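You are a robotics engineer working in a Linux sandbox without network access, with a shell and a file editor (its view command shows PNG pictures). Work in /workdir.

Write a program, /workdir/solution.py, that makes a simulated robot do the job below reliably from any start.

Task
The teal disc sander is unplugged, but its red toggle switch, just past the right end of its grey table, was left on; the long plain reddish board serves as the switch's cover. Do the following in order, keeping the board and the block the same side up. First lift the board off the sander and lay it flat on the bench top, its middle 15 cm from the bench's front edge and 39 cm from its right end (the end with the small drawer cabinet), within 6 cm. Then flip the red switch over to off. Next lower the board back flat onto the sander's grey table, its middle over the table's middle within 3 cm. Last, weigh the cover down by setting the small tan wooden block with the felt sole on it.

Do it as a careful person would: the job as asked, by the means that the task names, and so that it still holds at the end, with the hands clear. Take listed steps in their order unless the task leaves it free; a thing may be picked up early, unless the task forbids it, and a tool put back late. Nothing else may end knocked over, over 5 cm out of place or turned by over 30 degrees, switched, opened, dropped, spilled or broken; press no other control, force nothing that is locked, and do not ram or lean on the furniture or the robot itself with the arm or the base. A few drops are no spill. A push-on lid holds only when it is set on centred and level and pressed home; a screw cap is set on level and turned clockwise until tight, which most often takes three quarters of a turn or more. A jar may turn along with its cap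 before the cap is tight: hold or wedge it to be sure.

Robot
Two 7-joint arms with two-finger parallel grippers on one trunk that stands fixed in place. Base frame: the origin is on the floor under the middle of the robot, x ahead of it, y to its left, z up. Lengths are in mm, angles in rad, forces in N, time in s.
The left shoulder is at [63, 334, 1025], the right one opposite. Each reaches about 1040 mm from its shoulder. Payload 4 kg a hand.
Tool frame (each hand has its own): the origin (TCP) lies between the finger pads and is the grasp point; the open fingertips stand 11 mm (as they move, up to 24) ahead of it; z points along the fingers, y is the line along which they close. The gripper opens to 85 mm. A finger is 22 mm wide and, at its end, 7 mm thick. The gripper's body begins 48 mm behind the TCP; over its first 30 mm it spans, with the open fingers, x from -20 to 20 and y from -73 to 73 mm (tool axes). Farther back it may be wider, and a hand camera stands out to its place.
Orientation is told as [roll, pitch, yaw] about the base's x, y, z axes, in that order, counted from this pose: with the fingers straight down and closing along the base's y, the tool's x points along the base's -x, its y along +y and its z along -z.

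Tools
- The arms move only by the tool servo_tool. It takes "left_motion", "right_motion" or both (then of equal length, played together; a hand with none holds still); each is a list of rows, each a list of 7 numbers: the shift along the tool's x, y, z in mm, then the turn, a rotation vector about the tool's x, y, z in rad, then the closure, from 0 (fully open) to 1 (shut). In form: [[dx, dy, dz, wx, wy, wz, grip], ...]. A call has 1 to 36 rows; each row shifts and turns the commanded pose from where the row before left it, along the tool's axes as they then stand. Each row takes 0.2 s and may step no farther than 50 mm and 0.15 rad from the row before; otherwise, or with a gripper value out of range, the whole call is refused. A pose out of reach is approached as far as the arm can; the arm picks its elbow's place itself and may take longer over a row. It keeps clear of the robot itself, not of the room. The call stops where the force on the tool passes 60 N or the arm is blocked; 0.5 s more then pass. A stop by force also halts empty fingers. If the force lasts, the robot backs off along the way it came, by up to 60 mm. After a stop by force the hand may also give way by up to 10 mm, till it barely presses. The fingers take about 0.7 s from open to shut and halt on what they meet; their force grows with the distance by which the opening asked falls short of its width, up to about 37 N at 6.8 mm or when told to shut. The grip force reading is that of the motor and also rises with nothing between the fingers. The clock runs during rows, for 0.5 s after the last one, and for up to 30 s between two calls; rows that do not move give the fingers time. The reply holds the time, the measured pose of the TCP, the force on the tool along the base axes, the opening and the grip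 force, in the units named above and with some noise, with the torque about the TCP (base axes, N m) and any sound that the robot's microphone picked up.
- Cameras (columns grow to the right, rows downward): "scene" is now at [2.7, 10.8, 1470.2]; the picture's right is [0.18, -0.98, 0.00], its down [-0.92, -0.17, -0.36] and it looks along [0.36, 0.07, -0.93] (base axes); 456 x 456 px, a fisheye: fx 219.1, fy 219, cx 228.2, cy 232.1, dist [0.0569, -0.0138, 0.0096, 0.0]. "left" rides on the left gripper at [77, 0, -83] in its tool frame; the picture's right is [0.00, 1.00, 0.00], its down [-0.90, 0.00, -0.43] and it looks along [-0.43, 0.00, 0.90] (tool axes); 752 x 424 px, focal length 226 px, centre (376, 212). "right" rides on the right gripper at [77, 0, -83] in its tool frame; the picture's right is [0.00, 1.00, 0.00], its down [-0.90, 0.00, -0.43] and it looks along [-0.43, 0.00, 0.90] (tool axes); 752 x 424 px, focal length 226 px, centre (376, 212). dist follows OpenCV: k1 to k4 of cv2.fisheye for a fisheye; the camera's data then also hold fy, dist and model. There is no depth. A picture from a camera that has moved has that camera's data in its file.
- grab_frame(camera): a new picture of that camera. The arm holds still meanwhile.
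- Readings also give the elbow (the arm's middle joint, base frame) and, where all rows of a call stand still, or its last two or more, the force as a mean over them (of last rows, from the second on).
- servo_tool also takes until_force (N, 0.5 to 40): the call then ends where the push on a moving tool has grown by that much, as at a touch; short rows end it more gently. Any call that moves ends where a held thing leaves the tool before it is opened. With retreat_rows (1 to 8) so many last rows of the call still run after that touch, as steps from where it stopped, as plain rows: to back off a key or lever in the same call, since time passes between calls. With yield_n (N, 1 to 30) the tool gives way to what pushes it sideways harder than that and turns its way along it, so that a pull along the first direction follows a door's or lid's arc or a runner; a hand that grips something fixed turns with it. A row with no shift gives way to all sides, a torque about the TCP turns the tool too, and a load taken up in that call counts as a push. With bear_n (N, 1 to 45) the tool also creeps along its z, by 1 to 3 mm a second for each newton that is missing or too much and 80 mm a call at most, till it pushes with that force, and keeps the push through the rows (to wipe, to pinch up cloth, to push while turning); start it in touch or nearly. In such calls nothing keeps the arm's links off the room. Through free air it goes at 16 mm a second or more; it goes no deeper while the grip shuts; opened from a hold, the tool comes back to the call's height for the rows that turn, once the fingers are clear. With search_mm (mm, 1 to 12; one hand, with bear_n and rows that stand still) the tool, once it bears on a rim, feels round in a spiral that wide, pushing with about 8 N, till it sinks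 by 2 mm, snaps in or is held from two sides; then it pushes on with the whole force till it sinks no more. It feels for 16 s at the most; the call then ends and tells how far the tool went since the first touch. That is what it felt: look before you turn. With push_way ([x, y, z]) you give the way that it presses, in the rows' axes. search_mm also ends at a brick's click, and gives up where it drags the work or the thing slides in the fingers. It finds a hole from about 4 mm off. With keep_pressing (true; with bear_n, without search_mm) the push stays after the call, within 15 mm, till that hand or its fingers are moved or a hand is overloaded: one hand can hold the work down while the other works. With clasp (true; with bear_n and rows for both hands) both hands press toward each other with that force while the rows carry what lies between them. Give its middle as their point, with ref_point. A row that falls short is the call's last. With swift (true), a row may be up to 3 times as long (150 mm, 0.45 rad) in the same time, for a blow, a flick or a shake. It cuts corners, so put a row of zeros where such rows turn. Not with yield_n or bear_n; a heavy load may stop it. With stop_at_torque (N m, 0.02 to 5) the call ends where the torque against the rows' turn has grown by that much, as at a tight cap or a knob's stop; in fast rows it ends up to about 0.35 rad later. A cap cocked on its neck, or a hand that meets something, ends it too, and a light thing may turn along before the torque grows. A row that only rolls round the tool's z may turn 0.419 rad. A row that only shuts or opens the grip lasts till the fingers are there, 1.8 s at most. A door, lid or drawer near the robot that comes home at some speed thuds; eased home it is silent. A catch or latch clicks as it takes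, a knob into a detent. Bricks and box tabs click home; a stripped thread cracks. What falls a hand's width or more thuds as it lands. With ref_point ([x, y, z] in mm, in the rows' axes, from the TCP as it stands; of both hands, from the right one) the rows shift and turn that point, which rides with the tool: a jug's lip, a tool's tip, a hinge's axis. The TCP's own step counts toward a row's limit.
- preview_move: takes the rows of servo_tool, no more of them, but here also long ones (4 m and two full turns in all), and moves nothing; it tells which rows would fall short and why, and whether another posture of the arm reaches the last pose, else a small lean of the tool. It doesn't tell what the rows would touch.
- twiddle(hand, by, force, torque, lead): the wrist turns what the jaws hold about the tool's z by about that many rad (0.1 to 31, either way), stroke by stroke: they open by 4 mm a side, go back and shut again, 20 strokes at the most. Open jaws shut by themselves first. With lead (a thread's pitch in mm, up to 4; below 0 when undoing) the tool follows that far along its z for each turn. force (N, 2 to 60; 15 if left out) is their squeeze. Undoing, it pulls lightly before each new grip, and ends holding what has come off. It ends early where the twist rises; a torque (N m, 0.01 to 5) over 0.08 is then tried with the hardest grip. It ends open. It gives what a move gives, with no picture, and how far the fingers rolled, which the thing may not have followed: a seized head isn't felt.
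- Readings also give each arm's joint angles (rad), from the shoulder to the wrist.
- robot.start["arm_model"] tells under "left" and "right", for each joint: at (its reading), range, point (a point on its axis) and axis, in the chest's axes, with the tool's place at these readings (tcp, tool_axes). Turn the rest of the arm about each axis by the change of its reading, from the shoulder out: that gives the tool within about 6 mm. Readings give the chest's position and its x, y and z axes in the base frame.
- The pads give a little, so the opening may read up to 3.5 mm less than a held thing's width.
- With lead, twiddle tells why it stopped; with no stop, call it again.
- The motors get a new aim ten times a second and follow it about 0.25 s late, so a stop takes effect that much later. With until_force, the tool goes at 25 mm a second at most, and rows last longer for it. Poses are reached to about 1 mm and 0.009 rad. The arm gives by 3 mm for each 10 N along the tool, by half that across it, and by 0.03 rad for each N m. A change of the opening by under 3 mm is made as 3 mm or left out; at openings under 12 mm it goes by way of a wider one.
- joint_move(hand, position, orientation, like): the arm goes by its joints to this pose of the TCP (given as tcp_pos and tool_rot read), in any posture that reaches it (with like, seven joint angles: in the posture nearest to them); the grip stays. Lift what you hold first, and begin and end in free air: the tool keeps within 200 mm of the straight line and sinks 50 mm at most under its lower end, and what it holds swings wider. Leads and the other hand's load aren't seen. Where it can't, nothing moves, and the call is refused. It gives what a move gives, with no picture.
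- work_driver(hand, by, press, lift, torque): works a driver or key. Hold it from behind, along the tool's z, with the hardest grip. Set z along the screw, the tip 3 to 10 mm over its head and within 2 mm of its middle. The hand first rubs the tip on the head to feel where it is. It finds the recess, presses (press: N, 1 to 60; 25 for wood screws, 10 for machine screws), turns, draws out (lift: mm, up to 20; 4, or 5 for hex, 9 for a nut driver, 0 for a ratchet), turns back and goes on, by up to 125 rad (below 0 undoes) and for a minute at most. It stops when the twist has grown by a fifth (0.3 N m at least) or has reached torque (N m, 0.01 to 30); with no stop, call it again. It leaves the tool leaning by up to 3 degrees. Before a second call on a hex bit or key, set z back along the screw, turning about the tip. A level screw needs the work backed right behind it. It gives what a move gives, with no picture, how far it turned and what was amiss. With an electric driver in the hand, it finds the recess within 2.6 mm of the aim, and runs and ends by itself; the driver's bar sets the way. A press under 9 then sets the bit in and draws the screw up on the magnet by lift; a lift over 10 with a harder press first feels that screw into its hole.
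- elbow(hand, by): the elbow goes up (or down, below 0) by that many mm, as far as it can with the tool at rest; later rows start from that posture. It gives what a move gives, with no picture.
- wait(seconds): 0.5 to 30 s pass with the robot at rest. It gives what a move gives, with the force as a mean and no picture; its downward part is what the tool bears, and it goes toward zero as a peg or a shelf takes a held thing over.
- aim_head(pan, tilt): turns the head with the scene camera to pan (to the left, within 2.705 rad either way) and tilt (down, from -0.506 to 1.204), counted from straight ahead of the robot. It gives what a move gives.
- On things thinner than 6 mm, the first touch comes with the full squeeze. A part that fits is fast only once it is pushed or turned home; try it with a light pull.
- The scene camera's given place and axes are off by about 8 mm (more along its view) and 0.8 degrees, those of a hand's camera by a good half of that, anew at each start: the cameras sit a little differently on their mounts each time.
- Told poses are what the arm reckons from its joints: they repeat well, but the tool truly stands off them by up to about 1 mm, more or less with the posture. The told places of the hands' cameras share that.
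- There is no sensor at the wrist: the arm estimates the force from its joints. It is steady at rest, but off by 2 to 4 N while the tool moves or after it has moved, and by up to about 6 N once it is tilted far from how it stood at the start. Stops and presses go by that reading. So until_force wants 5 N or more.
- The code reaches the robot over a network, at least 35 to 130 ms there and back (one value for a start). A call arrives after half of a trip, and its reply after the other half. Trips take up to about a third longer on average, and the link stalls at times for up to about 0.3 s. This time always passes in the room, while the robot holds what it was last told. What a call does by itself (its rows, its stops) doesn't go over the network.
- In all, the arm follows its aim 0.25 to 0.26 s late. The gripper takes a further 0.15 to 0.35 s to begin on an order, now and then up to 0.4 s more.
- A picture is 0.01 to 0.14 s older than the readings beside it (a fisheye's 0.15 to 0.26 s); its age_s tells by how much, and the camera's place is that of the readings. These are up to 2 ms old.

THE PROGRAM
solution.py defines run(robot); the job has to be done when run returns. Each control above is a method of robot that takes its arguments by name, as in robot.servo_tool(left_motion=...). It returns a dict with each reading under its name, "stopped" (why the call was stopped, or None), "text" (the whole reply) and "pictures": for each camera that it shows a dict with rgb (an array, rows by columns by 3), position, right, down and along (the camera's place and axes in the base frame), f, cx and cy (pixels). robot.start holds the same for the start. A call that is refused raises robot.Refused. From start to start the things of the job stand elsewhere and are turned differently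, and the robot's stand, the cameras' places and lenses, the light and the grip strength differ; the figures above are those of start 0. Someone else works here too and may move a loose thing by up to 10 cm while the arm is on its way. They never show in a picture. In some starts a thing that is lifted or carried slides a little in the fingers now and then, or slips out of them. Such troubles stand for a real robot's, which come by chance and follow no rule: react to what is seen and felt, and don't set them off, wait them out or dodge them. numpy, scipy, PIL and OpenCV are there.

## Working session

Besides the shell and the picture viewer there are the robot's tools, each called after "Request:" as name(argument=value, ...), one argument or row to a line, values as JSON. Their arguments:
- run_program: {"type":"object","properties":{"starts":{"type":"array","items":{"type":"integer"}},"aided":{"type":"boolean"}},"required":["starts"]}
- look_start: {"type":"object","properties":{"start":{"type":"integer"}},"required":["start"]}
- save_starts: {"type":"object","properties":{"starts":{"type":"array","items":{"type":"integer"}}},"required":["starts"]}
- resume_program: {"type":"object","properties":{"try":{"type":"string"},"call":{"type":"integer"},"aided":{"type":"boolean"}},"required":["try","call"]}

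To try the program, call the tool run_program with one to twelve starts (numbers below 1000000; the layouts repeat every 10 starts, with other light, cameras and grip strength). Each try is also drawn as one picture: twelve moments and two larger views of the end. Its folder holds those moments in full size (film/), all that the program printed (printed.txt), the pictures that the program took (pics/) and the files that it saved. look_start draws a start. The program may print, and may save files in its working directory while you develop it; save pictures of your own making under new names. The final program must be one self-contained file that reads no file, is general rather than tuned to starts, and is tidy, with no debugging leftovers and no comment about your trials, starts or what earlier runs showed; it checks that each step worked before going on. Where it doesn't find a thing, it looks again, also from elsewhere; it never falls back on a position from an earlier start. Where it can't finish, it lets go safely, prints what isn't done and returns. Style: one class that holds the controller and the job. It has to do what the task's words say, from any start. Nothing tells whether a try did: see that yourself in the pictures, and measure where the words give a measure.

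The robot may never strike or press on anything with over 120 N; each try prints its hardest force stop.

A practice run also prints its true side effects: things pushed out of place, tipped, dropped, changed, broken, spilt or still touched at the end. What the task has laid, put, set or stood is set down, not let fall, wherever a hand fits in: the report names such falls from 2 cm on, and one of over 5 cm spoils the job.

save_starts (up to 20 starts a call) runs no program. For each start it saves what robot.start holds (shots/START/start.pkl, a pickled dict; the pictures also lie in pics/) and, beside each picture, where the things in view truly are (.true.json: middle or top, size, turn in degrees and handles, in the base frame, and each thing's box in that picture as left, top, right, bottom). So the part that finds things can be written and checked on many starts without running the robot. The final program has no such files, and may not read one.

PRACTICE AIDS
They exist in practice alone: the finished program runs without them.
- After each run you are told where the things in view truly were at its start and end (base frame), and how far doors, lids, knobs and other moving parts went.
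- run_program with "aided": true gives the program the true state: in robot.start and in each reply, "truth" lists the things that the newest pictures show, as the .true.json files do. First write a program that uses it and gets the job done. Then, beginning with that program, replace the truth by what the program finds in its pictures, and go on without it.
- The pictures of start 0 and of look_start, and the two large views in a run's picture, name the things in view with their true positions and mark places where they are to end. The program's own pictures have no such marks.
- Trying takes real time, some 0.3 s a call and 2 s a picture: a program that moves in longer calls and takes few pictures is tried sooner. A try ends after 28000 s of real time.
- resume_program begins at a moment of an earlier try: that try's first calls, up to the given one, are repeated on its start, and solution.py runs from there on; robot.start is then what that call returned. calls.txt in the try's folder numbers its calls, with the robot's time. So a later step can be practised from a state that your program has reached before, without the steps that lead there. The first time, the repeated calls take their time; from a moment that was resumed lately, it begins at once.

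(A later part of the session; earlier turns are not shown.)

View /workdir/v.png

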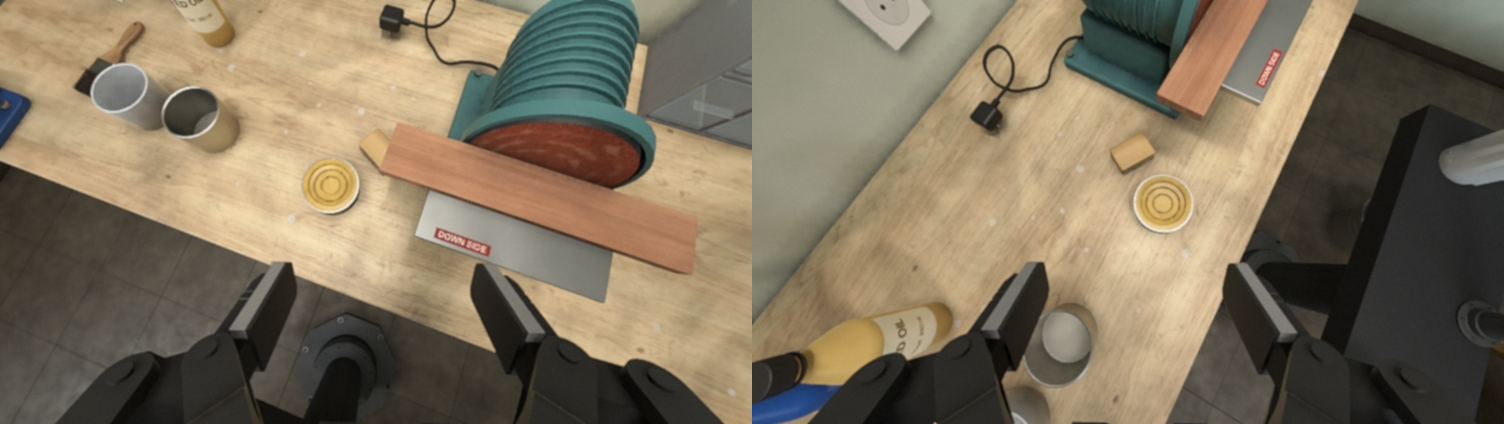

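```bash
cd /workdir && wc -l src.py dev.py && cat src.py | sed -n 1,420p
```

```text
 1162 src.py
   69 dev.py
 1231 total
"""Uncover the sander's switch, flip it to off, put the cover back and weigh it down.

Poses are 4 x 4 matrices in the base frame, in mm.  The sander's own frame has its origin in the
middle of the table's top, x toward the disc, y to the left and z up.  A step that goes amiss
raises RuntimeError; the job then takes a fresh look and tries again.
"""

import contextlib
import itertools
from types import SimpleNamespace

import cv2
import numpy as np
from numpy.linalg import inv, norm
from scipy import ndimage
from scipy.optimize import least_squares
from scipy.spatial.transform import Rotation

SIDES = {"left": 1, "right": -1}
TRIES = 12

# The hand: tool axes with the fingers down, the camera's mount and the fingers.
DOWN = np.diag([-1.0, 1.0, -1.0])
FLANGE = np.diag([-1.0, -1.0, 1.0])
MOUNT = np.array([[0, -0.9027, -0.4303, 77], [1, 0, 0, 0], [0, -0.4303, 0.9027, -83], [0, 0, 0, 1]])
CAMERA_LEAN = 0.445
AIM_BELOW = 0.26
OPEN = 85.0
TIP_AHEAD = ([0.0, 42.0, 60.0, 72.0, 85.0], [24.0, 22.4, 19.2, 15.7, 11.0])
PAD_EDGES = (((9.8, 45.0, -15.0), (9.8, 45.0, 9.9)),
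             ((9.8, 42.3, 9.9), (-9.8, 42.3, 9.9)),
             ((-9.8, 42.3, 9.9), (-9.8, 42.3, -15.0)))

# The things: half sizes of the body and of its coloured part, and that part's middle.
BOARD = SimpleNamespace(name="board", half=np.array([30.0, 160.0, 6.0]), least_support=0.5,
                        shown=np.array([30.0, 160.0, 6.0]), middle=(0.0, 0.0, 0.0))
BLOCK = SimpleNamespace(name="block", half=np.array([32.5, 22.5, 14.0]), least_support=0.7,
                        shown=np.array([31.6, 21.6, 11.0]), middle=(0.0, 0.0, 2.2))
TIPPED_BLOCK = SimpleNamespace(name="block and sole", half=BLOCK.half, least_support=0.75,
                               shown=BLOCK.half - 0.5, middle=(0.0, 0.0, 0.0))
TABLE = SimpleNamespace(name="table", half=np.array([56.0, 100.0, 0.0]), least_support=0.5,
                        shown=np.array([56.0, 100.0, 1.0]), middle=(2.0, 0.0, -1.0))

# The sander in its own frame.  Boxes are corner pairs, drums are (from x, to x, radius).
TABLE_HEIGHT = 130.0
SWITCH_PIVOT = np.array([30.0, -122.0, -70.0])
KNOB_HEIGHT = -38.0
LEVER_BOX = ((5, -133, -130), (56, -111, -20))
FIXED_BOXES = (((-54, -100, -130), (58, 100, 0)),
               ((-18, -168, -130), (78, -95, -64)),
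               ((-20, -108, -130), (275, 108, -100)),
               ((280, -900, -130), (600, 900, 600)),
               ((-900, -1500, -900), (900, 1500, -130)))
DRUMS = ((58, 88, 84), (88, 250, 72))
DRUM_AXIS_HEIGHT = 5.0

# The board's place on the bench, from the front edge and from the right end.
ASIDE = (150.0, 390.0)
USUAL_BENCH_HEIGHT = 880.0
HEADROOM = 240.0
CARRY_HEIGHT = 25.0
HOVER = 35.0

# How far a fit may shift and turn a thing that lies askew, along and about its own axes.
FREE = (40, 40, 40, 0.3, 0.3, 0.3)

TIPPED_STANCES = Rotation.from_euler("xy", [(90, 0), (0, 90), (180, 0), (-90, 0), (0, -90)], True).as_matrix()
EDGE_SIDES = np.array([s for s in itertools.product((-1, 0, 1), repeat=3) if s.count(0) == 1])
EDGE_AXES = 1 - np.abs(EDGE_SIDES)


def turn(x=0.0, y=0.0, z=0.0):
    """Return the rotation about the fixed x, y and z axes, in that order."""
    return Rotation.from_euler("xyz", [x, y, z]).as_matrix()


def pose(at=(0.0, 0.0, 0.0), axes=None):
    matrix = np.eye(4)
    matrix[:3, 3] = at
    if axes is not None:
        matrix[:3, :3] = axes
    return matrix


def nudge(amounts):
    """Return the pose made of a shift and a rotation vector."""
    return pose(amounts[:3], cv2.Rodrigues(amounts[3:])[0])


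def moved(poses, points):
    """Return the points (n by 3) carried by one pose, or by each of several."""
    return np.asarray(points, float) @ np.swapaxes(poses[..., :3, :3], -1, -2) + poses[..., None, :3, 3]


def raised(frame, by):
    return pose((0, 0, by)) @ frame


def backed(tool, by):
    return tool @ pose((0, 0, -by))


def heading(frame):
    return np.arctan2(frame[1, 0], frame[0, 0])


def tilt(frame):
    return np.arccos(np.clip(frame[2, 2], -1, 1))


def tipped(frame):
    return tilt(frame) > 0.8


def turned_over(one, other):
    """Tell whether two poses of a thing have different sides up."""
    return norm(one[2, :3] - other[2, :3]) > 1


def sliding(frame):
    """Return how far a fit may shift and turn a thing that stays on the face that it rests on."""
    up = np.arange(3) == np.abs(frame[2, :3]).argmax()
    return np.r_[40 * ~up, 0.3 * up]


def apart(one, other):
    """Return the distance and the angle between two poses."""
    cosine = (np.trace(one[:3, :3].T @ other[:3, :3]) - 1) / 2
    return norm(one[:3, 3] - other[:3, 3]), np.arccos(np.clip(cosine, -1, 1))


def within(one, other, distance, angle):
    return bool(np.all(np.less(apart(one, other), (distance, angle))))


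def along(way, step, twist):
    """Return poses at most step mm and twist rad apart that lead through the poses of a way."""
    legs = [way[0][None]]
    for begin, end in zip(way, way[1:]):
        distance, angle = apart(begin, end)
        count = max(1, int(np.ceil(max(distance / step, angle / twist))))
        share = np.arange(1, count + 1)[:, None] / count
        spin = Rotation.from_matrix(begin[:3, :3].T @ end[:3, :3]).as_rotvec()
        leg = np.tile(np.eye(4), (count, 1, 1))
        leg[:, :3, :3] = begin[:3, :3] @ Rotation.from_rotvec(share * spin).as_matrix()
        leg[:, :3, 3] = begin[:3, 3] + share * (end[:3, 3] - begin[:3, 3])
        legs.append(leg)
    return np.concatenate(legs)


def box_edges(half, count):
    """Return points along the twelve edges of a box round the origin."""
    shares = np.linspace(-1, 1, count)[:, None, None]
    return ((EDGE_SIDES + shares * EDGE_AXES) * half).reshape(-1, 3)


def beside_box(points, low, high):
    """Return how far points lie outside a box.  Its top is a rest: just above it counts as clear."""
    beyond = np.maximum(np.asarray(low) - points, points - np.asarray(high))
    beyond[..., 2] = 20 + 10 * (points[..., 2] - high[2])
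    return norm(np.maximum(beyond, 0), axis=-1) + np.minimum(beyond.max(axis=-1), 0)


def tip_ahead(opening):
    return np.interp(opening, *TIP_AHEAD)


def finger_parts(opening):
    """Return the corners of the pads and of their links in the tool frame."""
    gap, tip = opening / 2, tip_ahead(opening)
    pad = ((gap, tip), (gap + 7.5, tip), (gap + 14, tip - 38), (gap, tip - 38))
    link = ((gap, tip - 40), (gap + 30, tip - 46), (62 + opening / 8, -85), (5, -80))
    return [np.array([(x, side * y, z) for x in (-width, width) for y, z in outline])
            for side in (-1, 1) for outline, width in ((pad, 11), (link, 20))]


def hand_points(*openings):
    """Return points on the fingers, the camera and the wrist in the tool frame."""
    points = [np.linspace(part[i], part[j], 3) for opening in openings for part in finger_parts(opening)
              for i, j in ((0, 1), (1, 2), (4, 5), (5, 6), (1, 5), (2, 6))]
    points.append(box_edges(np.array([22.0, 24.0, 20.0]), 3) + (84, 0, -94))
    angles = np.linspace(0, 2 * np.pi, 12, endpoint=False)
    for z, radius in ((-78, 42), (-115, 48), (-160, 50), (-220, 50), (-310, 55)):
        points.append(np.c_[radius * np.cos(angles), radius * np.sin(angles), np.full(12, z)])
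    return np.unique(np.concatenate(points).round(1), axis=0)


def aimed(point, height, yaw, slant):
    """Return the tool pose whose camera, at a height, shows a point just above the fingers."""
    axes = turn(0, CAMERA_LEAN + slant - AIM_BELOW, yaw + np.pi) @ DOWN
    back = (height - point[2]) * np.tan(slant)
    eye = np.array([point[0] - back * np.cos(yaw), point[1] - back * np.sin(yaw), height])
    return pose(eye - axes @ MOUNT[:3, 3], axes)


def disc(size):
    return cv2.getStructuringElement(cv2.MORPH_ELLIPSE, (size, size))


def grown(mask, size):
    return cv2.dilate(mask.astype(np.uint8), disc(size)).astype(bool)


def pixels(view, points):
    """Return where points in the camera's frame show in the picture."""
    return view.centre + view.f * points[..., :2] / np.maximum(points[..., 2:], 1.0)


def paint(image, view, points):
    """Fill the part of an image in which a convex body, given in the camera's frame, shows."""
    cv2.fillConvexPoly(image, cv2.convexHull(pixels(view, points).astype(np.int32)), 1)


def sample(image, spots, beyond=0.0):
    where = [spots[..., 1], spots[..., 0]]
    return ndimage.map_coordinates(np.asarray(image, np.float32), where, order=1, cval=beyond)


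def behind(view, image, points):
    """Return an image's values where points in the base frame show."""
    return sample(image, pixels(view, moved(inv(view.eye), points)))


def rays(view, spots):
    return np.c_[(spots - view.centre) / view.f, np.ones(len(spots))]


def on_plane(eye, sights, height):
    """Return the points at which a camera's rays come down to a height."""
    sights = sights @ eye[:3, :3].T
    sights[:, 2] = np.minimum(sights[:, 2], -0.01)
    return eye[:3, 3] + sights * (height - eye[2, 3]) / sights[:, 2:]


def spots_of(mask):
    return np.argwhere(mask)[:, ::-1].astype(float)


class SanderJob:
    """The controller of both arms and the job that it does."""

    def __init__(self, robot):
        self.robot = robot
        self.state = robot.start
        self.hand = None
        self.opening = dict.fromkeys(SIDES, OPEN)
        self.bench_tint = {}
        self.mount_error = {}
        self.recent_views = []
        self.bench_height = USUAL_BENCH_HEIGHT
        self.corner = None
        self.sander = None
        self.seen = {}
        self.set_down_gently = set()
        self.failed_grips = []
        self.arms = {}
        for hand, model in robot.start["arm_model"].items():
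            joint = np.array(model["point"])
            shoulder = np.array([*joint[0, :2], joint[1, 2]]) + robot.start["chest position"]
            links = norm([joint[3] - joint[1], joint[5] - joint[3], model["tcp"] - joint[5]], axis=1)
            limits = np.array(model["range"])
            limits[[3, 5], 0] = 0.2
            self.arms[hand] = SimpleNamespace(shoulder=shoulder, links=links, limits=limits)

    # ----------------------------------------------------------------- pictures

    def look(self):
        """Return a view: the camera's pose and the picture's colours relative to the bench top's."""
        picture = self.robot.grab_frame(camera=self.hand)["pictures"][self.hand]
        logs = np.log(cv2.GaussianBlur(picture["rgb"].astype(np.float32), (0, 0), 1.1) + 4)
        red, yellow, light = logs[..., 0] - logs[..., 1], logs[..., 1] - logs[..., 2], logs[..., 1]
        light = light - np.percentile(light, 90)
        tint = self.find_bench_tint(np.stack([red, yellow], axis=-1)[light > -0.6][::5])
        error = self.mount_error.get(self.hand, np.eye(4))
        axes = Rotation.from_matrix(np.c_[picture["right"], picture["down"], picture["along"]])
        view = SimpleNamespace(rgb=picture["rgb"], red=red - tint[0], yellow=yellow - tint[1], light=light,
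                               f=picture["f"], centre=np.array([picture["cx"], picture["cy"]]) - 0.5,
                               eye=pose(picture["position"], axes.as_matrix()) @ error, masks={}, rims={})

        mount = inv(MOUNT @ error)
        blind = np.ones(light.shape, np.uint8)
        blind[1:-1, 1:-1] = 0
        palm = box_edges(np.array([23.0, 36.0, 12.0]), 2) + (0, 0, -64)
        for part in [palm, *finger_parts(self.grip_width())]:
            paint(blind, view, moved(mount, part))
        view.blind = grown(blind, 9)
        return view

    def find_bench_tint(self, tints):
        """Return the bench top's colour in this camera: the most common of the warm, bright ones."""
        tint = self.bench_tint.get(self.hand)
        if tint is None:
            bins = np.arange(-0.3, 0.9, 0.02)
            weights = np.exp(3 * np.clip(tints.sum(axis=1), -1, 1))
            counts = np.histogram2d(*tints.T, bins=(bins, bins), weights=weights)[0]
            peak = np.unravel_index(ndimage.gaussian_filter(counts, 1).argmax(), counts.shape)
            tint = bins[list(peak)] + 0.01
        for _ in range(3):
            alike = tints[norm(tints - tint, axis=1) < 0.07]
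            if len(alike) > 1000:
                tint = np.median(alike, axis=0)
        if self.sander is not None:
            self.bench_tint[self.hand] = tint
        return tint

    def mask(self, view, name):
        """Return the pixels that have the colour of the named thing."""
        if name not in view.masks:
            red, yellow, light = view.red, view.yellow, view.light
            if name == "bench":
                mask = (np.hypot(red / 0.09, yellow / 0.12) < 1) & (light > -1.1)
            elif name == "board":
                mask = (red > 0.095) & (red < 0.32) & (np.abs(yellow) < 0.14) & (light > -2.8)
            elif name == "table":
                mask = (np.hypot(red + 0.13, yellow + 0.24) < 0.14) & (light > -1.2)
            elif name == "teal":
                mask = (red < -0.36) & (np.abs(yellow + 0.25) < 0.15) & (light > -2.0)
            elif name == "knob":
                mask = (red > 0.62) & (light > -2.6)
            else:
                bare = ((np.hypot(red, yellow) < 0.06) & (light > -1.1)).astype(np.float32)
                bench = cv2.blur(bare * (red + yellow), (91, 91)) / (cv2.blur(bare, (91, 91)) + 0.02)
                warmth = red + yellow - bench
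                mask = ((warmth > 0.07) & (red > 0) & (red < 0.25) & (light > -2.6)
                        & (yellow > np.maximum(0.3 * red, 1.5 * red - 0.15)) & (yellow < 0.13 + 2 * red))
                if name == TIPPED_BLOCK.name:
                    felt = (warmth < -0.06) & (red > -0.2) & (yellow > -0.3) & (light > -1.5)
                    mask = cv2.morphologyEx((mask | felt).astype(np.uint8), cv2.MORPH_CLOSE, disc(5))
            speck = disc(3 if name == "knob" else 5)
            view.masks[name] = cv2.morphologyEx(mask.astype(np.uint8), cv2.MORPH_OPEN, speck).astype(bool)
        return view.masks[name]

    def rim(self, view, thing):
        """Return the pixels on the outlines of a thing's colour, and those where it may be hidden."""
        if thing.name not in view.rims:
            solid = cv2.morphologyEx(self.mask(view, thing.name).astype(np.uint8), cv2.MORPH_CLOSE, disc(7))
            solid = ndimage.binary_fill_holes(solid)
            hidden = view.blind | grown(self.mask(view, "board"), 11) if thing is TABLE else view.blind
            edge = solid & ~ndimage.binary_erosion(solid) & ~hidden
            view.rims[thing.name] = SimpleNamespace(spots=spots_of(edge), hidden=hidden,
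                                                    distance=ndimage.distance_transform_edt(~edge))
        return view.rims[thing.name]

    def match_grain(self, views):
        """Return, for each pair of views, their two poses and their rays to the same marks on the bench."""
        finder, marks = cv2.SIFT_create(contrastThreshold=0.01, enable_precise_upscale=True), []
        for view in views:
            bare = (self.mask(view, "bench") & ~view.blind).astype(np.uint8)
            keys, looks = finder.detectAndCompute(cv2.cvtColor(view.rgb, cv2.COLOR_RGB2GRAY), bare)
            if len(keys) > 20:
                sights = rays(view, cv2.KeyPoint_convert(keys))
                marks.append((view.eye, sights, looks, on_plane(view.eye, sights, self.bench_height)))
        pairs = []
        for (eye, sights, looks, places), (other_eye, other_sights, other_looks, other_places) \
                in itertools.combinations(marks, 2):
            near = norm(places[:, None] - other_places, axis=-1) < 80
            near &= (norm(places - eye[:3, 3], axis=1) < 750)[:, None]
            rivals = cv2.BFMatcher().knnMatch(looks, other_looks, 2, mask=near.astype(np.uint8))
            best = [two[0] for two in rivals if len(two) == 2 and two[0].distance < 0.7 * two[1].distance]
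            pairs.append((eye, sights[[match.queryIdx for match in best]],
                          other_eye, other_sights[[match.trainIdx for match in best]]))
        return pairs

    @staticmethod
    def find_pads(views):
        """Return points round the open pads, the ways outward, where they show and the camera's rough shift."""
        points, outward = [], []
        for side, edge in itertools.product((-1, 1), PAD_EDGES):
            ends = moved(inv(MOUNT), np.multiply(edge, (1, side, 1)))
            run, rise = np.diff(pixels(views[0], ends), axis=0)[0]
            points.extend(np.linspace(*ends, 10)[1:-1])
            outward.extend([side * np.array([-rise, run]) / np.hypot(run, rise)] * 8)
        points, outward = np.array(points), np.array(outward)
        light = np.max([view.light for view in views], axis=0)

        shifts = np.array(list(itertools.product(np.arange(-18.0, 19.0), repeat=3)))
        spots = pixels(views[0], points - shifts[:, None])
        contrast = np.tanh(sample(light, spots + 2 * outward) - sample(light, spots - 2 * outward))
        best = contrast.sum(axis=1).argmax()

        spots = spots[best] + np.linspace(-3, 3, 61)[:, None, None] * outward
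        slopes = sample(np.exp(light), spots + 0.7 * outward) - sample(np.exp(light), spots - 0.7 * outward)
        return points, outward, spots[slopes.argmax(axis=0), np.arange(len(points))], shifts[best]

    def calibrate(self, views):
        """Work out how the camera sits on its mount, and the bench's height, from the pads and the grain."""
        pairs = self.match_grain(views)
        if sum(len(pair[1]) for pair in pairs) < 60:
            return False
        points, outward, spots, shift = self.find_pads(views)
        units = np.array([6, 6, 6, 0.008, 0.008, 0.008, 2 if self.mount_error else 30])

        def misfits(amounts):
            error, height = nudge((amounts * units)[:6]), self.bench_height + amounts[6] * units[6]
            pads = 2 * ((pixels(views[0], moved(inv(error), points)) - spots) * outward).sum(axis=1)
            grain = [on_plane(eye @ error, sights, height) - on_plane(other @ error, others, height)
                     for eye, sights, other, others in pairs]
            return np.concatenate([pads, np.concatenate(grain)[:, :2].ravel(), amounts])

        best = np.r_[shift, np.zeros(4)] / units
        for scale in (15.0, 4.0, 1.5):
            best = least_squares(misfits, best, loss="cauchy", f_scale=scale).x
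        left_over = np.abs(misfits(best))
        if np.percentile(left_over[:len(points)], 70) > 3 or np.median(left_over) > 2.5:
            return False
        if not self.mount_error:
            self.bench_height += best[6] * units[6]
        self.mount_error[self.hand] = nudge((best * units)[:6])
        for view in views:
            view.eye = view.eye @ self.mount_error[self.hand]
        return True

    # ----------------------------------------------------------- finding things

    @staticmethod
    def silhouette(view, thing, frame):
        """Return the edges that bound a thing in a view, and their lines for rays, in pixels."""
        local = inv(view.eye) @ frame @ pose(thing.middle)
        bounding = (EDGE_SIDES * inv(local)[:3, 3] > thing.shown).sum(axis=1) == 1
        middles = moved(local, EDGE_SIDES[bounding] * thing.shown)
```

```bash
cd /workdir && sed -n 420,800p src.py
```

```text
        middles = moved(local, EDGE_SIDES[bounding] * thing.shown)
        spans = (EDGE_AXES[bounding] * thing.shown) @ local[:3, :3].T
        lines = np.cross(middles, spans)
        lines *= (-view.f * np.sign(lines @ local[:3, 3]) / (norm(lines[:, :2], axis=1) + 1e-9))[:, None]
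        return middles, spans, lines

    def fit(self, views, thing, guess, slack, freedom):
        """Return the pose, about slack mm from a guess at most, whose outline best fits the views."""
        directions = np.diag(freedom)[np.nonzero(freedom)]
        scales = [view.f / norm(view.eye[:3, 3] - guess[:3, 3]) for view in views]

        def gaps(amounts, sights):
            frame = guess @ nudge(amounts @ directions)
            return [(sight @ self.silhouette(view, thing, frame)[2].T).max(axis=1, initial=-1e3) + 0.5
                    for view, sight in zip(views, sights)]

        amounts = np.zeros(len(directions))
        sights = [rays(view, self.rim(view, thing).spots) for view in views]
        sights = [sight[np.abs(gap) < 2.5 * slack * scale + 6]
                  for sight, gap, scale in zip(sights, gaps(amounts, sights), scales)]
        scales = np.repeat(scales, [len(sight) for sight in sights])
        for reach in np.geomspace(slack, 1.0, 12):
            gap = np.concatenate(gaps(amounts, sights))
            slopes = np.array([np.concatenate(gaps(amounts + change, sights)) - gap
                               for change in 1e-3 * np.eye(len(amounts))]) / 1e-3
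            weighted = slopes * np.clip(1 - (gap / (2 + reach * scales)) ** 2, 0, None) ** 2
            stiffness = weighted @ slopes.T + 30 * np.eye(len(amounts))
            amounts = amounts - np.linalg.solve(stiffness, weighted @ gap + 30 * amounts)
        return guess @ nudge(amounts @ directions)

    def support(self, views, thing, frame):
        """Return the share of a thing's outline, as far as it is in sight, that the views bear out."""
        hits = sighted = 0.0
        for view in views:
            rim = self.rim(view, thing)
            middles, spans, _ = self.silhouette(view, thing, frame)
            points = middles[:, None] + np.linspace(-0.95, 0.95, 20)[:, None] * spans[:, None]
            spots = pixels(view, points)
            lengths = norm(np.gradient(spots, axis=1), axis=-1)
            weights = lengths * (sample(rim.hidden, spots, 1.0) < 0.5) * (points[..., 2] > 20)
            close = 1.5 + 1.2 * view.f / np.maximum(points[..., 2], 20)
            hits += (weights * (sample(rim.distance, spots, 99) < close)).sum()
            sighted += weights.sum()
        return hits / max(sighted, 70.0 * len(views))

    def best_fit(self, views, thing, guesses, slack, freedom=None):
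        """Return the support and the pose of the best of the fits from some guesses."""
        fits = [self.fit(views, thing, guess, slack, freedom or sliding(guess)) for guess in guesses]
        rated = [(self.support(views, thing, fit), fit) for fit in fits]
        return max(rated, key=lambda pair: pair[0], default=(0.0, None))

    def search(self, view, thing, middle, radius, yaws, stance=np.eye(3)):
        """Return the likeliest level poses of a thing, in a square round a middle and at its height."""
        cell = 5.0 if thing is BOARD else 3.0
        shown = np.abs(stance @ thing.shown)
        steps = np.arange(-radius, radius, cell)
        x, y = np.meshgrid(middle[0] + steps, middle[1] + steps)
        points = np.stack([x, y, np.full_like(x, middle[2])], axis=-1)
        votes = np.where(self.mask(view, thing.name), 1.0, -1.0) * ~self.rim(view, thing).hidden
        votes = behind(view, votes, points + (0, 0, shown[2] / 2))
        size = int(norm(shown[:2]) / cell) + 5
        x, y = np.meshgrid(*[np.arange(-size, size + 1) * cell] * 2)
        scores = []
        for yaw in yaws:
            cos, sin = np.cos(yaw), np.sin(yaw)
            beyond = np.maximum(np.abs(x * cos + y * sin) - shown[0], np.abs(y * cos - x * sin) - shown[1])
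            inside, ring = beyond < 0, (beyond > cell) & (beyond < 4 * cell)
            kernel = inside / inside.sum() - 0.7 * ring / ring.sum()
            scores.append(cv2.filter2D(votes, -1, kernel, borderType=cv2.BORDER_CONSTANT))
        best, which = np.max(scores, axis=0), np.argmax(scores, axis=0)
        peaks = np.argwhere((best == ndimage.maximum_filter(best, 15)) & (best > 0.3))
        peaks = sorted(map(tuple, peaks), key=lambda peak: -best[peak])[:3]
        return [pose(points[peak], turn(z=yaws[which[peak]]) @ stance) for peak in peaks]

    def bench_edges(self, view):
        """Return the bench's direction from front to back, and its outline's points in those axes."""
        labels, count = ndimage.label(self.mask(view, "bench"))
        if count == 0:
            return None, None
        top = ndimage.binary_fill_holes(labels == 1 + np.bincount(labels.ravel())[1:].argmax())
        edge = top & ~ndimage.binary_erosion(top) & ~view.blind
        points = on_plane(view.eye, rays(view, spots_of(edge)), self.bench_height)[:, :2]
        points = points[norm(points - view.eye[:2, 3], axis=1) < 900]
        if len(points) < 200:
            return None, None

        def straightness(yaw):
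            depths = points @ (np.cos(yaw), np.sin(yaw))
            counts = np.histogram(depths, np.arange(-1500, 1500, 2))[0].astype(float)
            return ndimage.gaussian_filter1d(counts, 1).max()

        yaw = max(np.arange(-1.3, 1.3, 0.003), key=straightness)
        return yaw, points @ turn(z=yaw)[:2, :2]

    def find_corner(self, view):
        """Return the pose of the bench's front right corner, or None."""
        yaw, points = self.bench_edges(view)
        if yaw is None or abs(yaw - heading(self.sander)) > 0.2:
            return None

        def first_line(values, least):
            values = np.sort(values)
            crowd = np.searchsorted(values, values + 8) - np.arange(len(values))
            if not np.any(crowd >= least):
                return None
            first = values[np.argmax(crowd >= least)]
            return np.median(values[(values >= first) & (values < first + 14)])

        front, right = first_line(points[:, 0], 120), first_line(points[:, 1], 35)
        if front is None or right is None or np.sum(points[:, 1] < right - 25) > 25:
            return None
        corner = pose(axes=turn(z=yaw)) @ pose((front, right, self.bench_height))
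        beyond = moved(corner, [(x, -40, 0) for x in range(50, 300, 10)])
        return corner if behind(view, ~view.blind, beyond).mean() > 0.5 else None

    def spot_sander(self, view):
        """Return the size of the sander's teal body in a view and the sander's rough pose."""
        yaw, _ = self.bench_edges(view)
        teal = spots_of(self.mask(view, "teal") & ~view.blind)
        if yaw is None or len(teal) < 600:
            return 0, None
        body = np.median(on_plane(view.eye, rays(view, teal), self.bench_height + TABLE_HEIGHT), axis=0)
        return len(teal), pose(body, turn(z=yaw)) @ pose((-170, 0, 0))

    def find_table(self, view):
        """Return the pose of the sander's table, which has the teal motor behind it, or None."""
        middle = (*self.sander[:2, 3], self.bench_height + TABLE_HEIGHT)
        motor = box_edges(np.array([30, 20, 0]), 3) + (120, 0, 65)
        guesses = [guess @ pose((-TABLE.middle[0], 0, 0))
                   for guess in self.search(view, TABLE, middle, 260, [heading(self.corner)])
                   if behind(view, self.mask(view, "teal"), moved(guess, motor)).mean() > 0.5]
        support, table = self.best_fit([view], TABLE, guesses, 15, (30, 30, 0, 0, 0, 0.01))
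        return table if support > TABLE.least_support else None

    def find_knob(self, view):
        """Return the switch's red knob in the sander's frame, or None."""
        labels, count = ndimage.label(self.mask(view, "knob") & ~view.blind)
        for blob in sorted((spots_of(labels == 1 + index) for index in range(count)), key=len, reverse=True):
            sight = rays(view, blob.mean(axis=0)[None])
            knob = moved(inv(self.sander), on_plane(view.eye, sight, self.sander[2, 3] + KNOB_HEIGHT))[0]
            if len(blob) > 20 and np.all(np.abs(knob - SWITCH_PIVOT)[:2] < (28, 12)):
                return knob
        return None

    def rests(self, thing):
        """Return the heights of a thing's middle on each of the tops that it may lie flat on."""
        tops = [0.0, TABLE_HEIGHT] + [TABLE_HEIGHT + 2 * BOARD.half[2]] * (thing is BLOCK)
        return self.bench_height + thing.half[2] + np.array(tops)

    def lies_flat(self, thing, frame):
        """Tell whether a pose differs from a flat rest by no more than a fit may err."""
        rise = np.abs(frame[2, :2] * thing.half[:2])
        above = frame[2, 3] - self.rests(thing)
        return np.any((above > -12) & (above < 5)) and rise.max() < 9 and tilt(frame) < 0.5

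    def find_tipped_block(self, views, near, radius, yaws):
        """Return the support and the pose of a block that lies on its side or its back on the bench."""
        guesses = []
        for view, stance in itertools.product(views, TIPPED_STANCES[:3]):
            middle = (*near[:2], self.bench_height + np.abs(stance[2] @ BLOCK.half))
            guesses += self.search(view, TIPPED_BLOCK, middle, radius, yaws, stance)
        support, frame = self.best_fit(views, TIPPED_BLOCK, guesses, 8)
        if support < TIPPED_BLOCK.least_support:
            return 0.0, None
        facings, woods = [], []
        for view in views:
            facings.append(moved(inv(frame), [view.eye[:3, 3]])[0, 2])
            face = box_edges(BLOCK.half * (0.5, 0.5, 0), 3) + (0, 0, np.sign(facings[-1]) * BLOCK.half[2])
            wood_or_felt = np.where(self.mask(view, BLOCK.name), 1, -1) * self.mask(view, TIPPED_BLOCK.name)
            woods.append(behind(view, wood_or_felt * ~view.blind, moved(frame, face)).mean())
        wood_on_top = np.dot(facings, woods) / np.abs(facings).sum()
        if wood_on_top < 0:
            frame = frame @ pose(axes=turn(x=np.pi))
        return (support, frame) if tipped(frame) and abs(wood_on_top) > 0.6 else (0.0, None)

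    def find(self, views, thing, near, radius):
        """Return the pose of the board or the block, flat or not, that the views bear out, or None."""
        yaws = np.arange(0, np.pi, np.pi / (36 if thing is BOARD else 12))

        def guesses(heights):
            return [guess for height in heights for view in views
                    for guess in self.search(view, thing, (*near[:2], height), radius, yaws)]

        flat_support, flat = self.best_fit(views, thing, guesses(self.rests(thing)), 8)
        if flat_support > 0.85:
            return flat
        if thing is BLOCK:
            support, frame = self.find_tipped_block(views, near, radius, yaws)
            if support > flat_support + 0.1:
                return frame
            if flat_support > 0.5 and norm(flat[:3, 3] - near) < 12:
                return flat
        leans = (-0.5, -0.2, 0.2, 0.5) if thing is BOARD else (0.0,)
        askew = [guess @ pose(axes=turn(x=lean))
                 for guess in guesses(self.bench_height + np.array([45, 90])) for lean in leans]
        _, frame = self.best_fit(views, thing, askew, 30, FREE)
        support, frame = self.best_fit(views, thing, [fit for fit in (flat, frame) if fit is not None], 12, FREE)
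        if support > max(flat_support + 0.1, thing.least_support) and not self.lies_flat(thing, frame):
            return frame
        return flat if flat_support > thing.least_support else None

    # ------------------------------------------------------ reach and clearance

    def joints(self, hand, tools):
        """Return the joint angles, elbow up, that put the tool at each of some poses."""
        arm, side = self.arms[hand], SIDES[hand]
        upper, fore, last = arm.links
        wrist = tools[:, :3, 3] - last * tools[:, :3, 2] - arm.shoulder
        span = norm(wrist, axis=1)
        yaw = np.arctan2(wrist[:, 1], wrist[:, 0])
        bend = np.arccos(np.clip((span ** 2 - upper ** 2 - fore ** 2) / (2 * upper * fore), -1, 1))
        pitch = np.arccos(wrist[:, 2] / span) - np.arctan2(fore * np.sin(bend), upper + fore * np.cos(bend))
        forearm = Rotation.from_euler("ZY", np.c_[yaw, pitch + bend])
        roll, flex, spin = (forearm.inv() * Rotation.from_matrix(tools[:, :3, :3] @ FLANGE)).as_euler("ZYZ").T
        return np.c_[-side * yaw, pitch, np.zeros_like(yaw), bend, side * roll, flex, side * spin]

    def forward(self, hand, joints):
        """Return the tool's pose for each row of joint angles."""
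        arm, side = self.arms[hand], SIDES[hand]
        yaw, pitch, _, bend, roll, flex, spin = (joints * (-side, 1, 1, 1, side, 1, side)).T
        upper = Rotation.from_euler("ZY", np.c_[yaw, pitch])
        fore = Rotation.from_euler("ZY", np.c_[yaw, pitch + bend])
        last = fore * Rotation.from_euler("ZYZ", np.c_[roll, flex, spin])
        tools = np.tile(np.eye(4), (len(joints), 1, 1))
        tools[:, :3, :3] = last.as_matrix() @ FLANGE
        tools[:, :3, 3] = arm.shoulder + sum(link.apply((0, 0, length))
                                             for link, length in zip((upper, fore, last), arm.links))
        return tools

    def leeway(self, hand, tools):
        """Return, for each tool pose, the angle that is left to the nearest joint limit."""
        joints, arm = self.joints(hand, tools), self.arms[hand]
        wrist = tools[:, :2, 3] - arm.links[2] * tools[:, :2, 2] - arm.shoulder[:2]
        overhead = (norm(wrist, axis=1) - 80) / 300
        return np.c_[joints - arm.limits[:, 0], arm.limits[:, 1] - joints, overhead].min(axis=1)

    def gap(self, points, boxes):
        """Return, for each set of points, their least distance from the sander and some posed boxes."""
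        local = moved(inv(self.sander), points)
        radius = np.hypot(local[..., 1], local[..., 2] - DRUM_AXIS_HEIGHT)
        gaps = [beside_box(local, *box) for box in FIXED_BOXES]
        gaps += [beside_box(moved(inv(frame), points), *box) for frame, box in boxes]
        gaps += [np.maximum(np.maximum(front - local[..., 0], local[..., 0] - back), radius - size)
                 for front, back, size in DRUMS]
        return np.min(gaps, axis=(0, -1))

    def clutter(self, points):
        """Return, for each set of points, a cost for seeming to lie in the other things on the bench."""
        hits, sightings = np.zeros(points.shape[:-1]), 0.3
        for view in self.recent_views:
            if "other" not in view.masks:
                known = (self.mask(view, "bench") | self.mask(view, "board")).astype(np.uint8)
                if BLOCK.name in self.seen:
                    paint(known, view, moved(inv(view.eye) @ self.seen[BLOCK.name], box_edges(BLOCK.half, 2)))
                view.masks["other"] = grown(~grown(known, 9), 19) & ~view.blind
            hits = hits + behind(view, view.masks["other"], points)
            sightings = sightings + behind(view, ~view.blind, points)
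        x, y, z = np.moveaxis(moved(inv(self.sander), points), -1, 0)
        front = (inv(self.sander) @ self.corner)[0, 3]
        exposed = (x > front) & (np.abs(y) > 175) & (z < HEADROOM - TABLE_HEIGHT)
        return np.sqrt(1 + 2 * (exposed * (hits / sightings) ** 4).sum(axis=-1)) - 1

    def strain(self, hand, tools, points, boxes):
        """Return a cost for each tool pose that grows as a joint limit or an obstacle comes near."""
        leeway, gap = self.leeway(hand, tools), self.gap(moved(tools, points), boxes)
        cost = 4 * np.clip(0.35 - leeway, 0, None) + (np.clip(20 - gap, 0, None) / 10) ** 2
        return np.where((leeway > 0.05) & (gap > 3), cost, np.inf)

    # ------------------------------------------------------------------- moving

    def tool(self):
        return pose(self.state[f"{self.hand}_tcp_pos"], turn(*self.state[f"{self.hand}_tool_rot"]) @ DOWN)

    def grip_width(self):
        return self.state[f"{self.hand}_grip_width"]

    def servo(self, steps, **options):
        """Play steps of the tool; return why the robot stopped short, if it did."""
        rows = np.c_[steps, np.full(len(steps), 1 - self.opening[self.hand] / OPEN)].tolist()
        for first in range(0, len(rows), 36):
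            self.state = self.robot.servo_tool(**{f"{self.hand}_motion": rows[first:first + 36]}, **options)
            if self.state["stopped"]:
                return self.state["stopped"]
        return None

    def set_opening(self, opening):
        if opening != self.opening[self.hand]:
            self.opening[self.hand] = opening
            self.servo(np.zeros((2, 6)))

    def move(self, way, step, twist=0.13, **options):
        """Lead the tool through some poses; return why the robot stopped short, if it did."""
        poses = along([self.tool(), *way], step, twist)
        steps = inv(poses[:-1]) @ poses[1:]
        return self.servo(np.c_[steps[:, :3, 3], Rotation.from_matrix(steps[:, :3, :3]).as_rotvec()], **options)

    def go(self, way, step=45.0, twist=0.13, **options):
        """Lead the tool through some poses and make sure that it arrives."""
        stopped = self.move(way, step, twist, **options)
        if stopped:
            raise RuntimeError(f"the {self.hand} arm was stopped: {stopped}")
        if not within(self.tool(), way[-1], 8, 0.06):
            raise RuntimeError(f"the {self.hand} arm fell short of its goal")

    def swing(self, tool):
        """Move the arm by its joints to a pose, elbow up; return whether the robot accepted that."""
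        angles = Rotation.from_matrix(tool[:3, :3] @ DOWN).as_euler("xyz")
        try:
            self.state = self.robot.joint_move(hand=self.hand, position=tool[:3, 3].tolist(),
                                               orientation=angles.tolist(),
                                               like=self.joints(self.hand, tool[None])[0].tolist())
        except self.robot.Refused:
            return False
        if self.state["stopped"]:
            raise RuntimeError(f"the {self.hand} arm was stopped: {self.state['stopped']}")
        return True

    def travel(self, tool):
        """Take the empty hand to a pose: up from the shoulder, over all that is on the bench, and down."""
        ends = self.joints(self.hand, np.array([self.tool(), tool]))
        points = hand_points(self.opening[self.hand])

        def poses(begin, end):
            return self.forward(self.hand, np.linspace(begin, end, 2 + int(np.abs(end - begin).max() / 0.09)))

        for lifts in sorted(itertools.product(np.arange(0, 0.9, 0.08), repeat=2), key=norm):
            tops = ends - np.outer(lifts, np.eye(7)[1])
            across = poses(*tops)
            if moved(across, points)[..., 2].min() > self.bench_height + HEADROOM:
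                break
        if lifts[0]:
            self.go(poses(ends[0], tops[0])[1:])
        if not self.swing(across[-1]):
            self.go(across[1:])
        if lifts[1]:
            self.go(poses(tops[1], ends[1])[1:], 35)

    def parking(self, yaw=0.0):
        """Return the hand's pose high before its shoulder, the camera looking ahead."""
        shoulder = self.arms[self.hand].shoulder
        ahead = shoulder + turn(z=yaw + 0.08 * SIDES[self.hand]) @ (575, 0, self.bench_height - shoulder[2])
        return aimed(ahead, self.bench_height + 470, yaw, 0.56)

    def look_at(self, point, side=0.0, slant=0.45, height=380.0, yaw=None):
        """Return a view of a point from as near to the wanted side, slant and height as the arm can."""
        if yaw is None:
            yaw = np.arctan2(*(point - self.arms[self.hand].shoulder)[1::-1])
        changes = sorted(itertools.product(np.linspace(-1.5, 1.5, 13), np.linspace(-0.6, 0.6, 9)),
                         key=lambda change: np.hypot(change[0], 2 * change[1]))
        tools = np.array([aimed(point, self.bench_height + height, yaw + side + aside, slant + flatter)
                          for aside, flatter in changes if -0.3 < slant + flatter < 0.95])
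        lowest = moved(tools, hand_points(OPEN))[..., 2].min(axis=1)
        tools[:, 2, 3] += np.clip(self.bench_height + HEADROOM + 10 - lowest, 0, None)
        usable = self.leeway(self.hand, tools) > 0.2
        if not usable.any():
            raise RuntimeError(f"the {self.hand} camera can't be aimed there")
        self.travel(tools[usable.argmax()])
        self.set_opening(OPEN)
        view = self.look()
        self.recent_views = self.recent_views[-5:] + [view]
        return view

    def engage(self, hand):
        """Make a hand the working one; the first time, calibrate its camera over the bench."""
        if hand != self.hand:
            self.travel(self.parking())
            self.hand = hand
        if hand in self.mount_error:
            return
        sides = [moved(self.sander, [(-20, y, -TABLE_HEIGHT), (60, y / 2, -TABLE_HEIGHT)]) for y in (-280, 280)]
        views = []
        for spot, nearby in sorted(sides, key=lambda side: abs(norm(side[0] - self.arms[hand].shoulder) - 560)):
            views += [self.look_at(spot, 1.2, 0.2, 360), self.look_at(spot, 0, 0.26, 500),
                      self.look_at(spot, -1.2, 0.2, 360), self.look_at(nearby, -0.4, 0.26, 450)]
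            if self.calibrate(views):
                return
        self.mount_error[hand] = np.eye(4)

    def nearest_hand(self, point):
        return min(SIDES, key=lambda hand: norm(point - self.arms[hand].shoulder) - 40 * (hand == self.hand))
```

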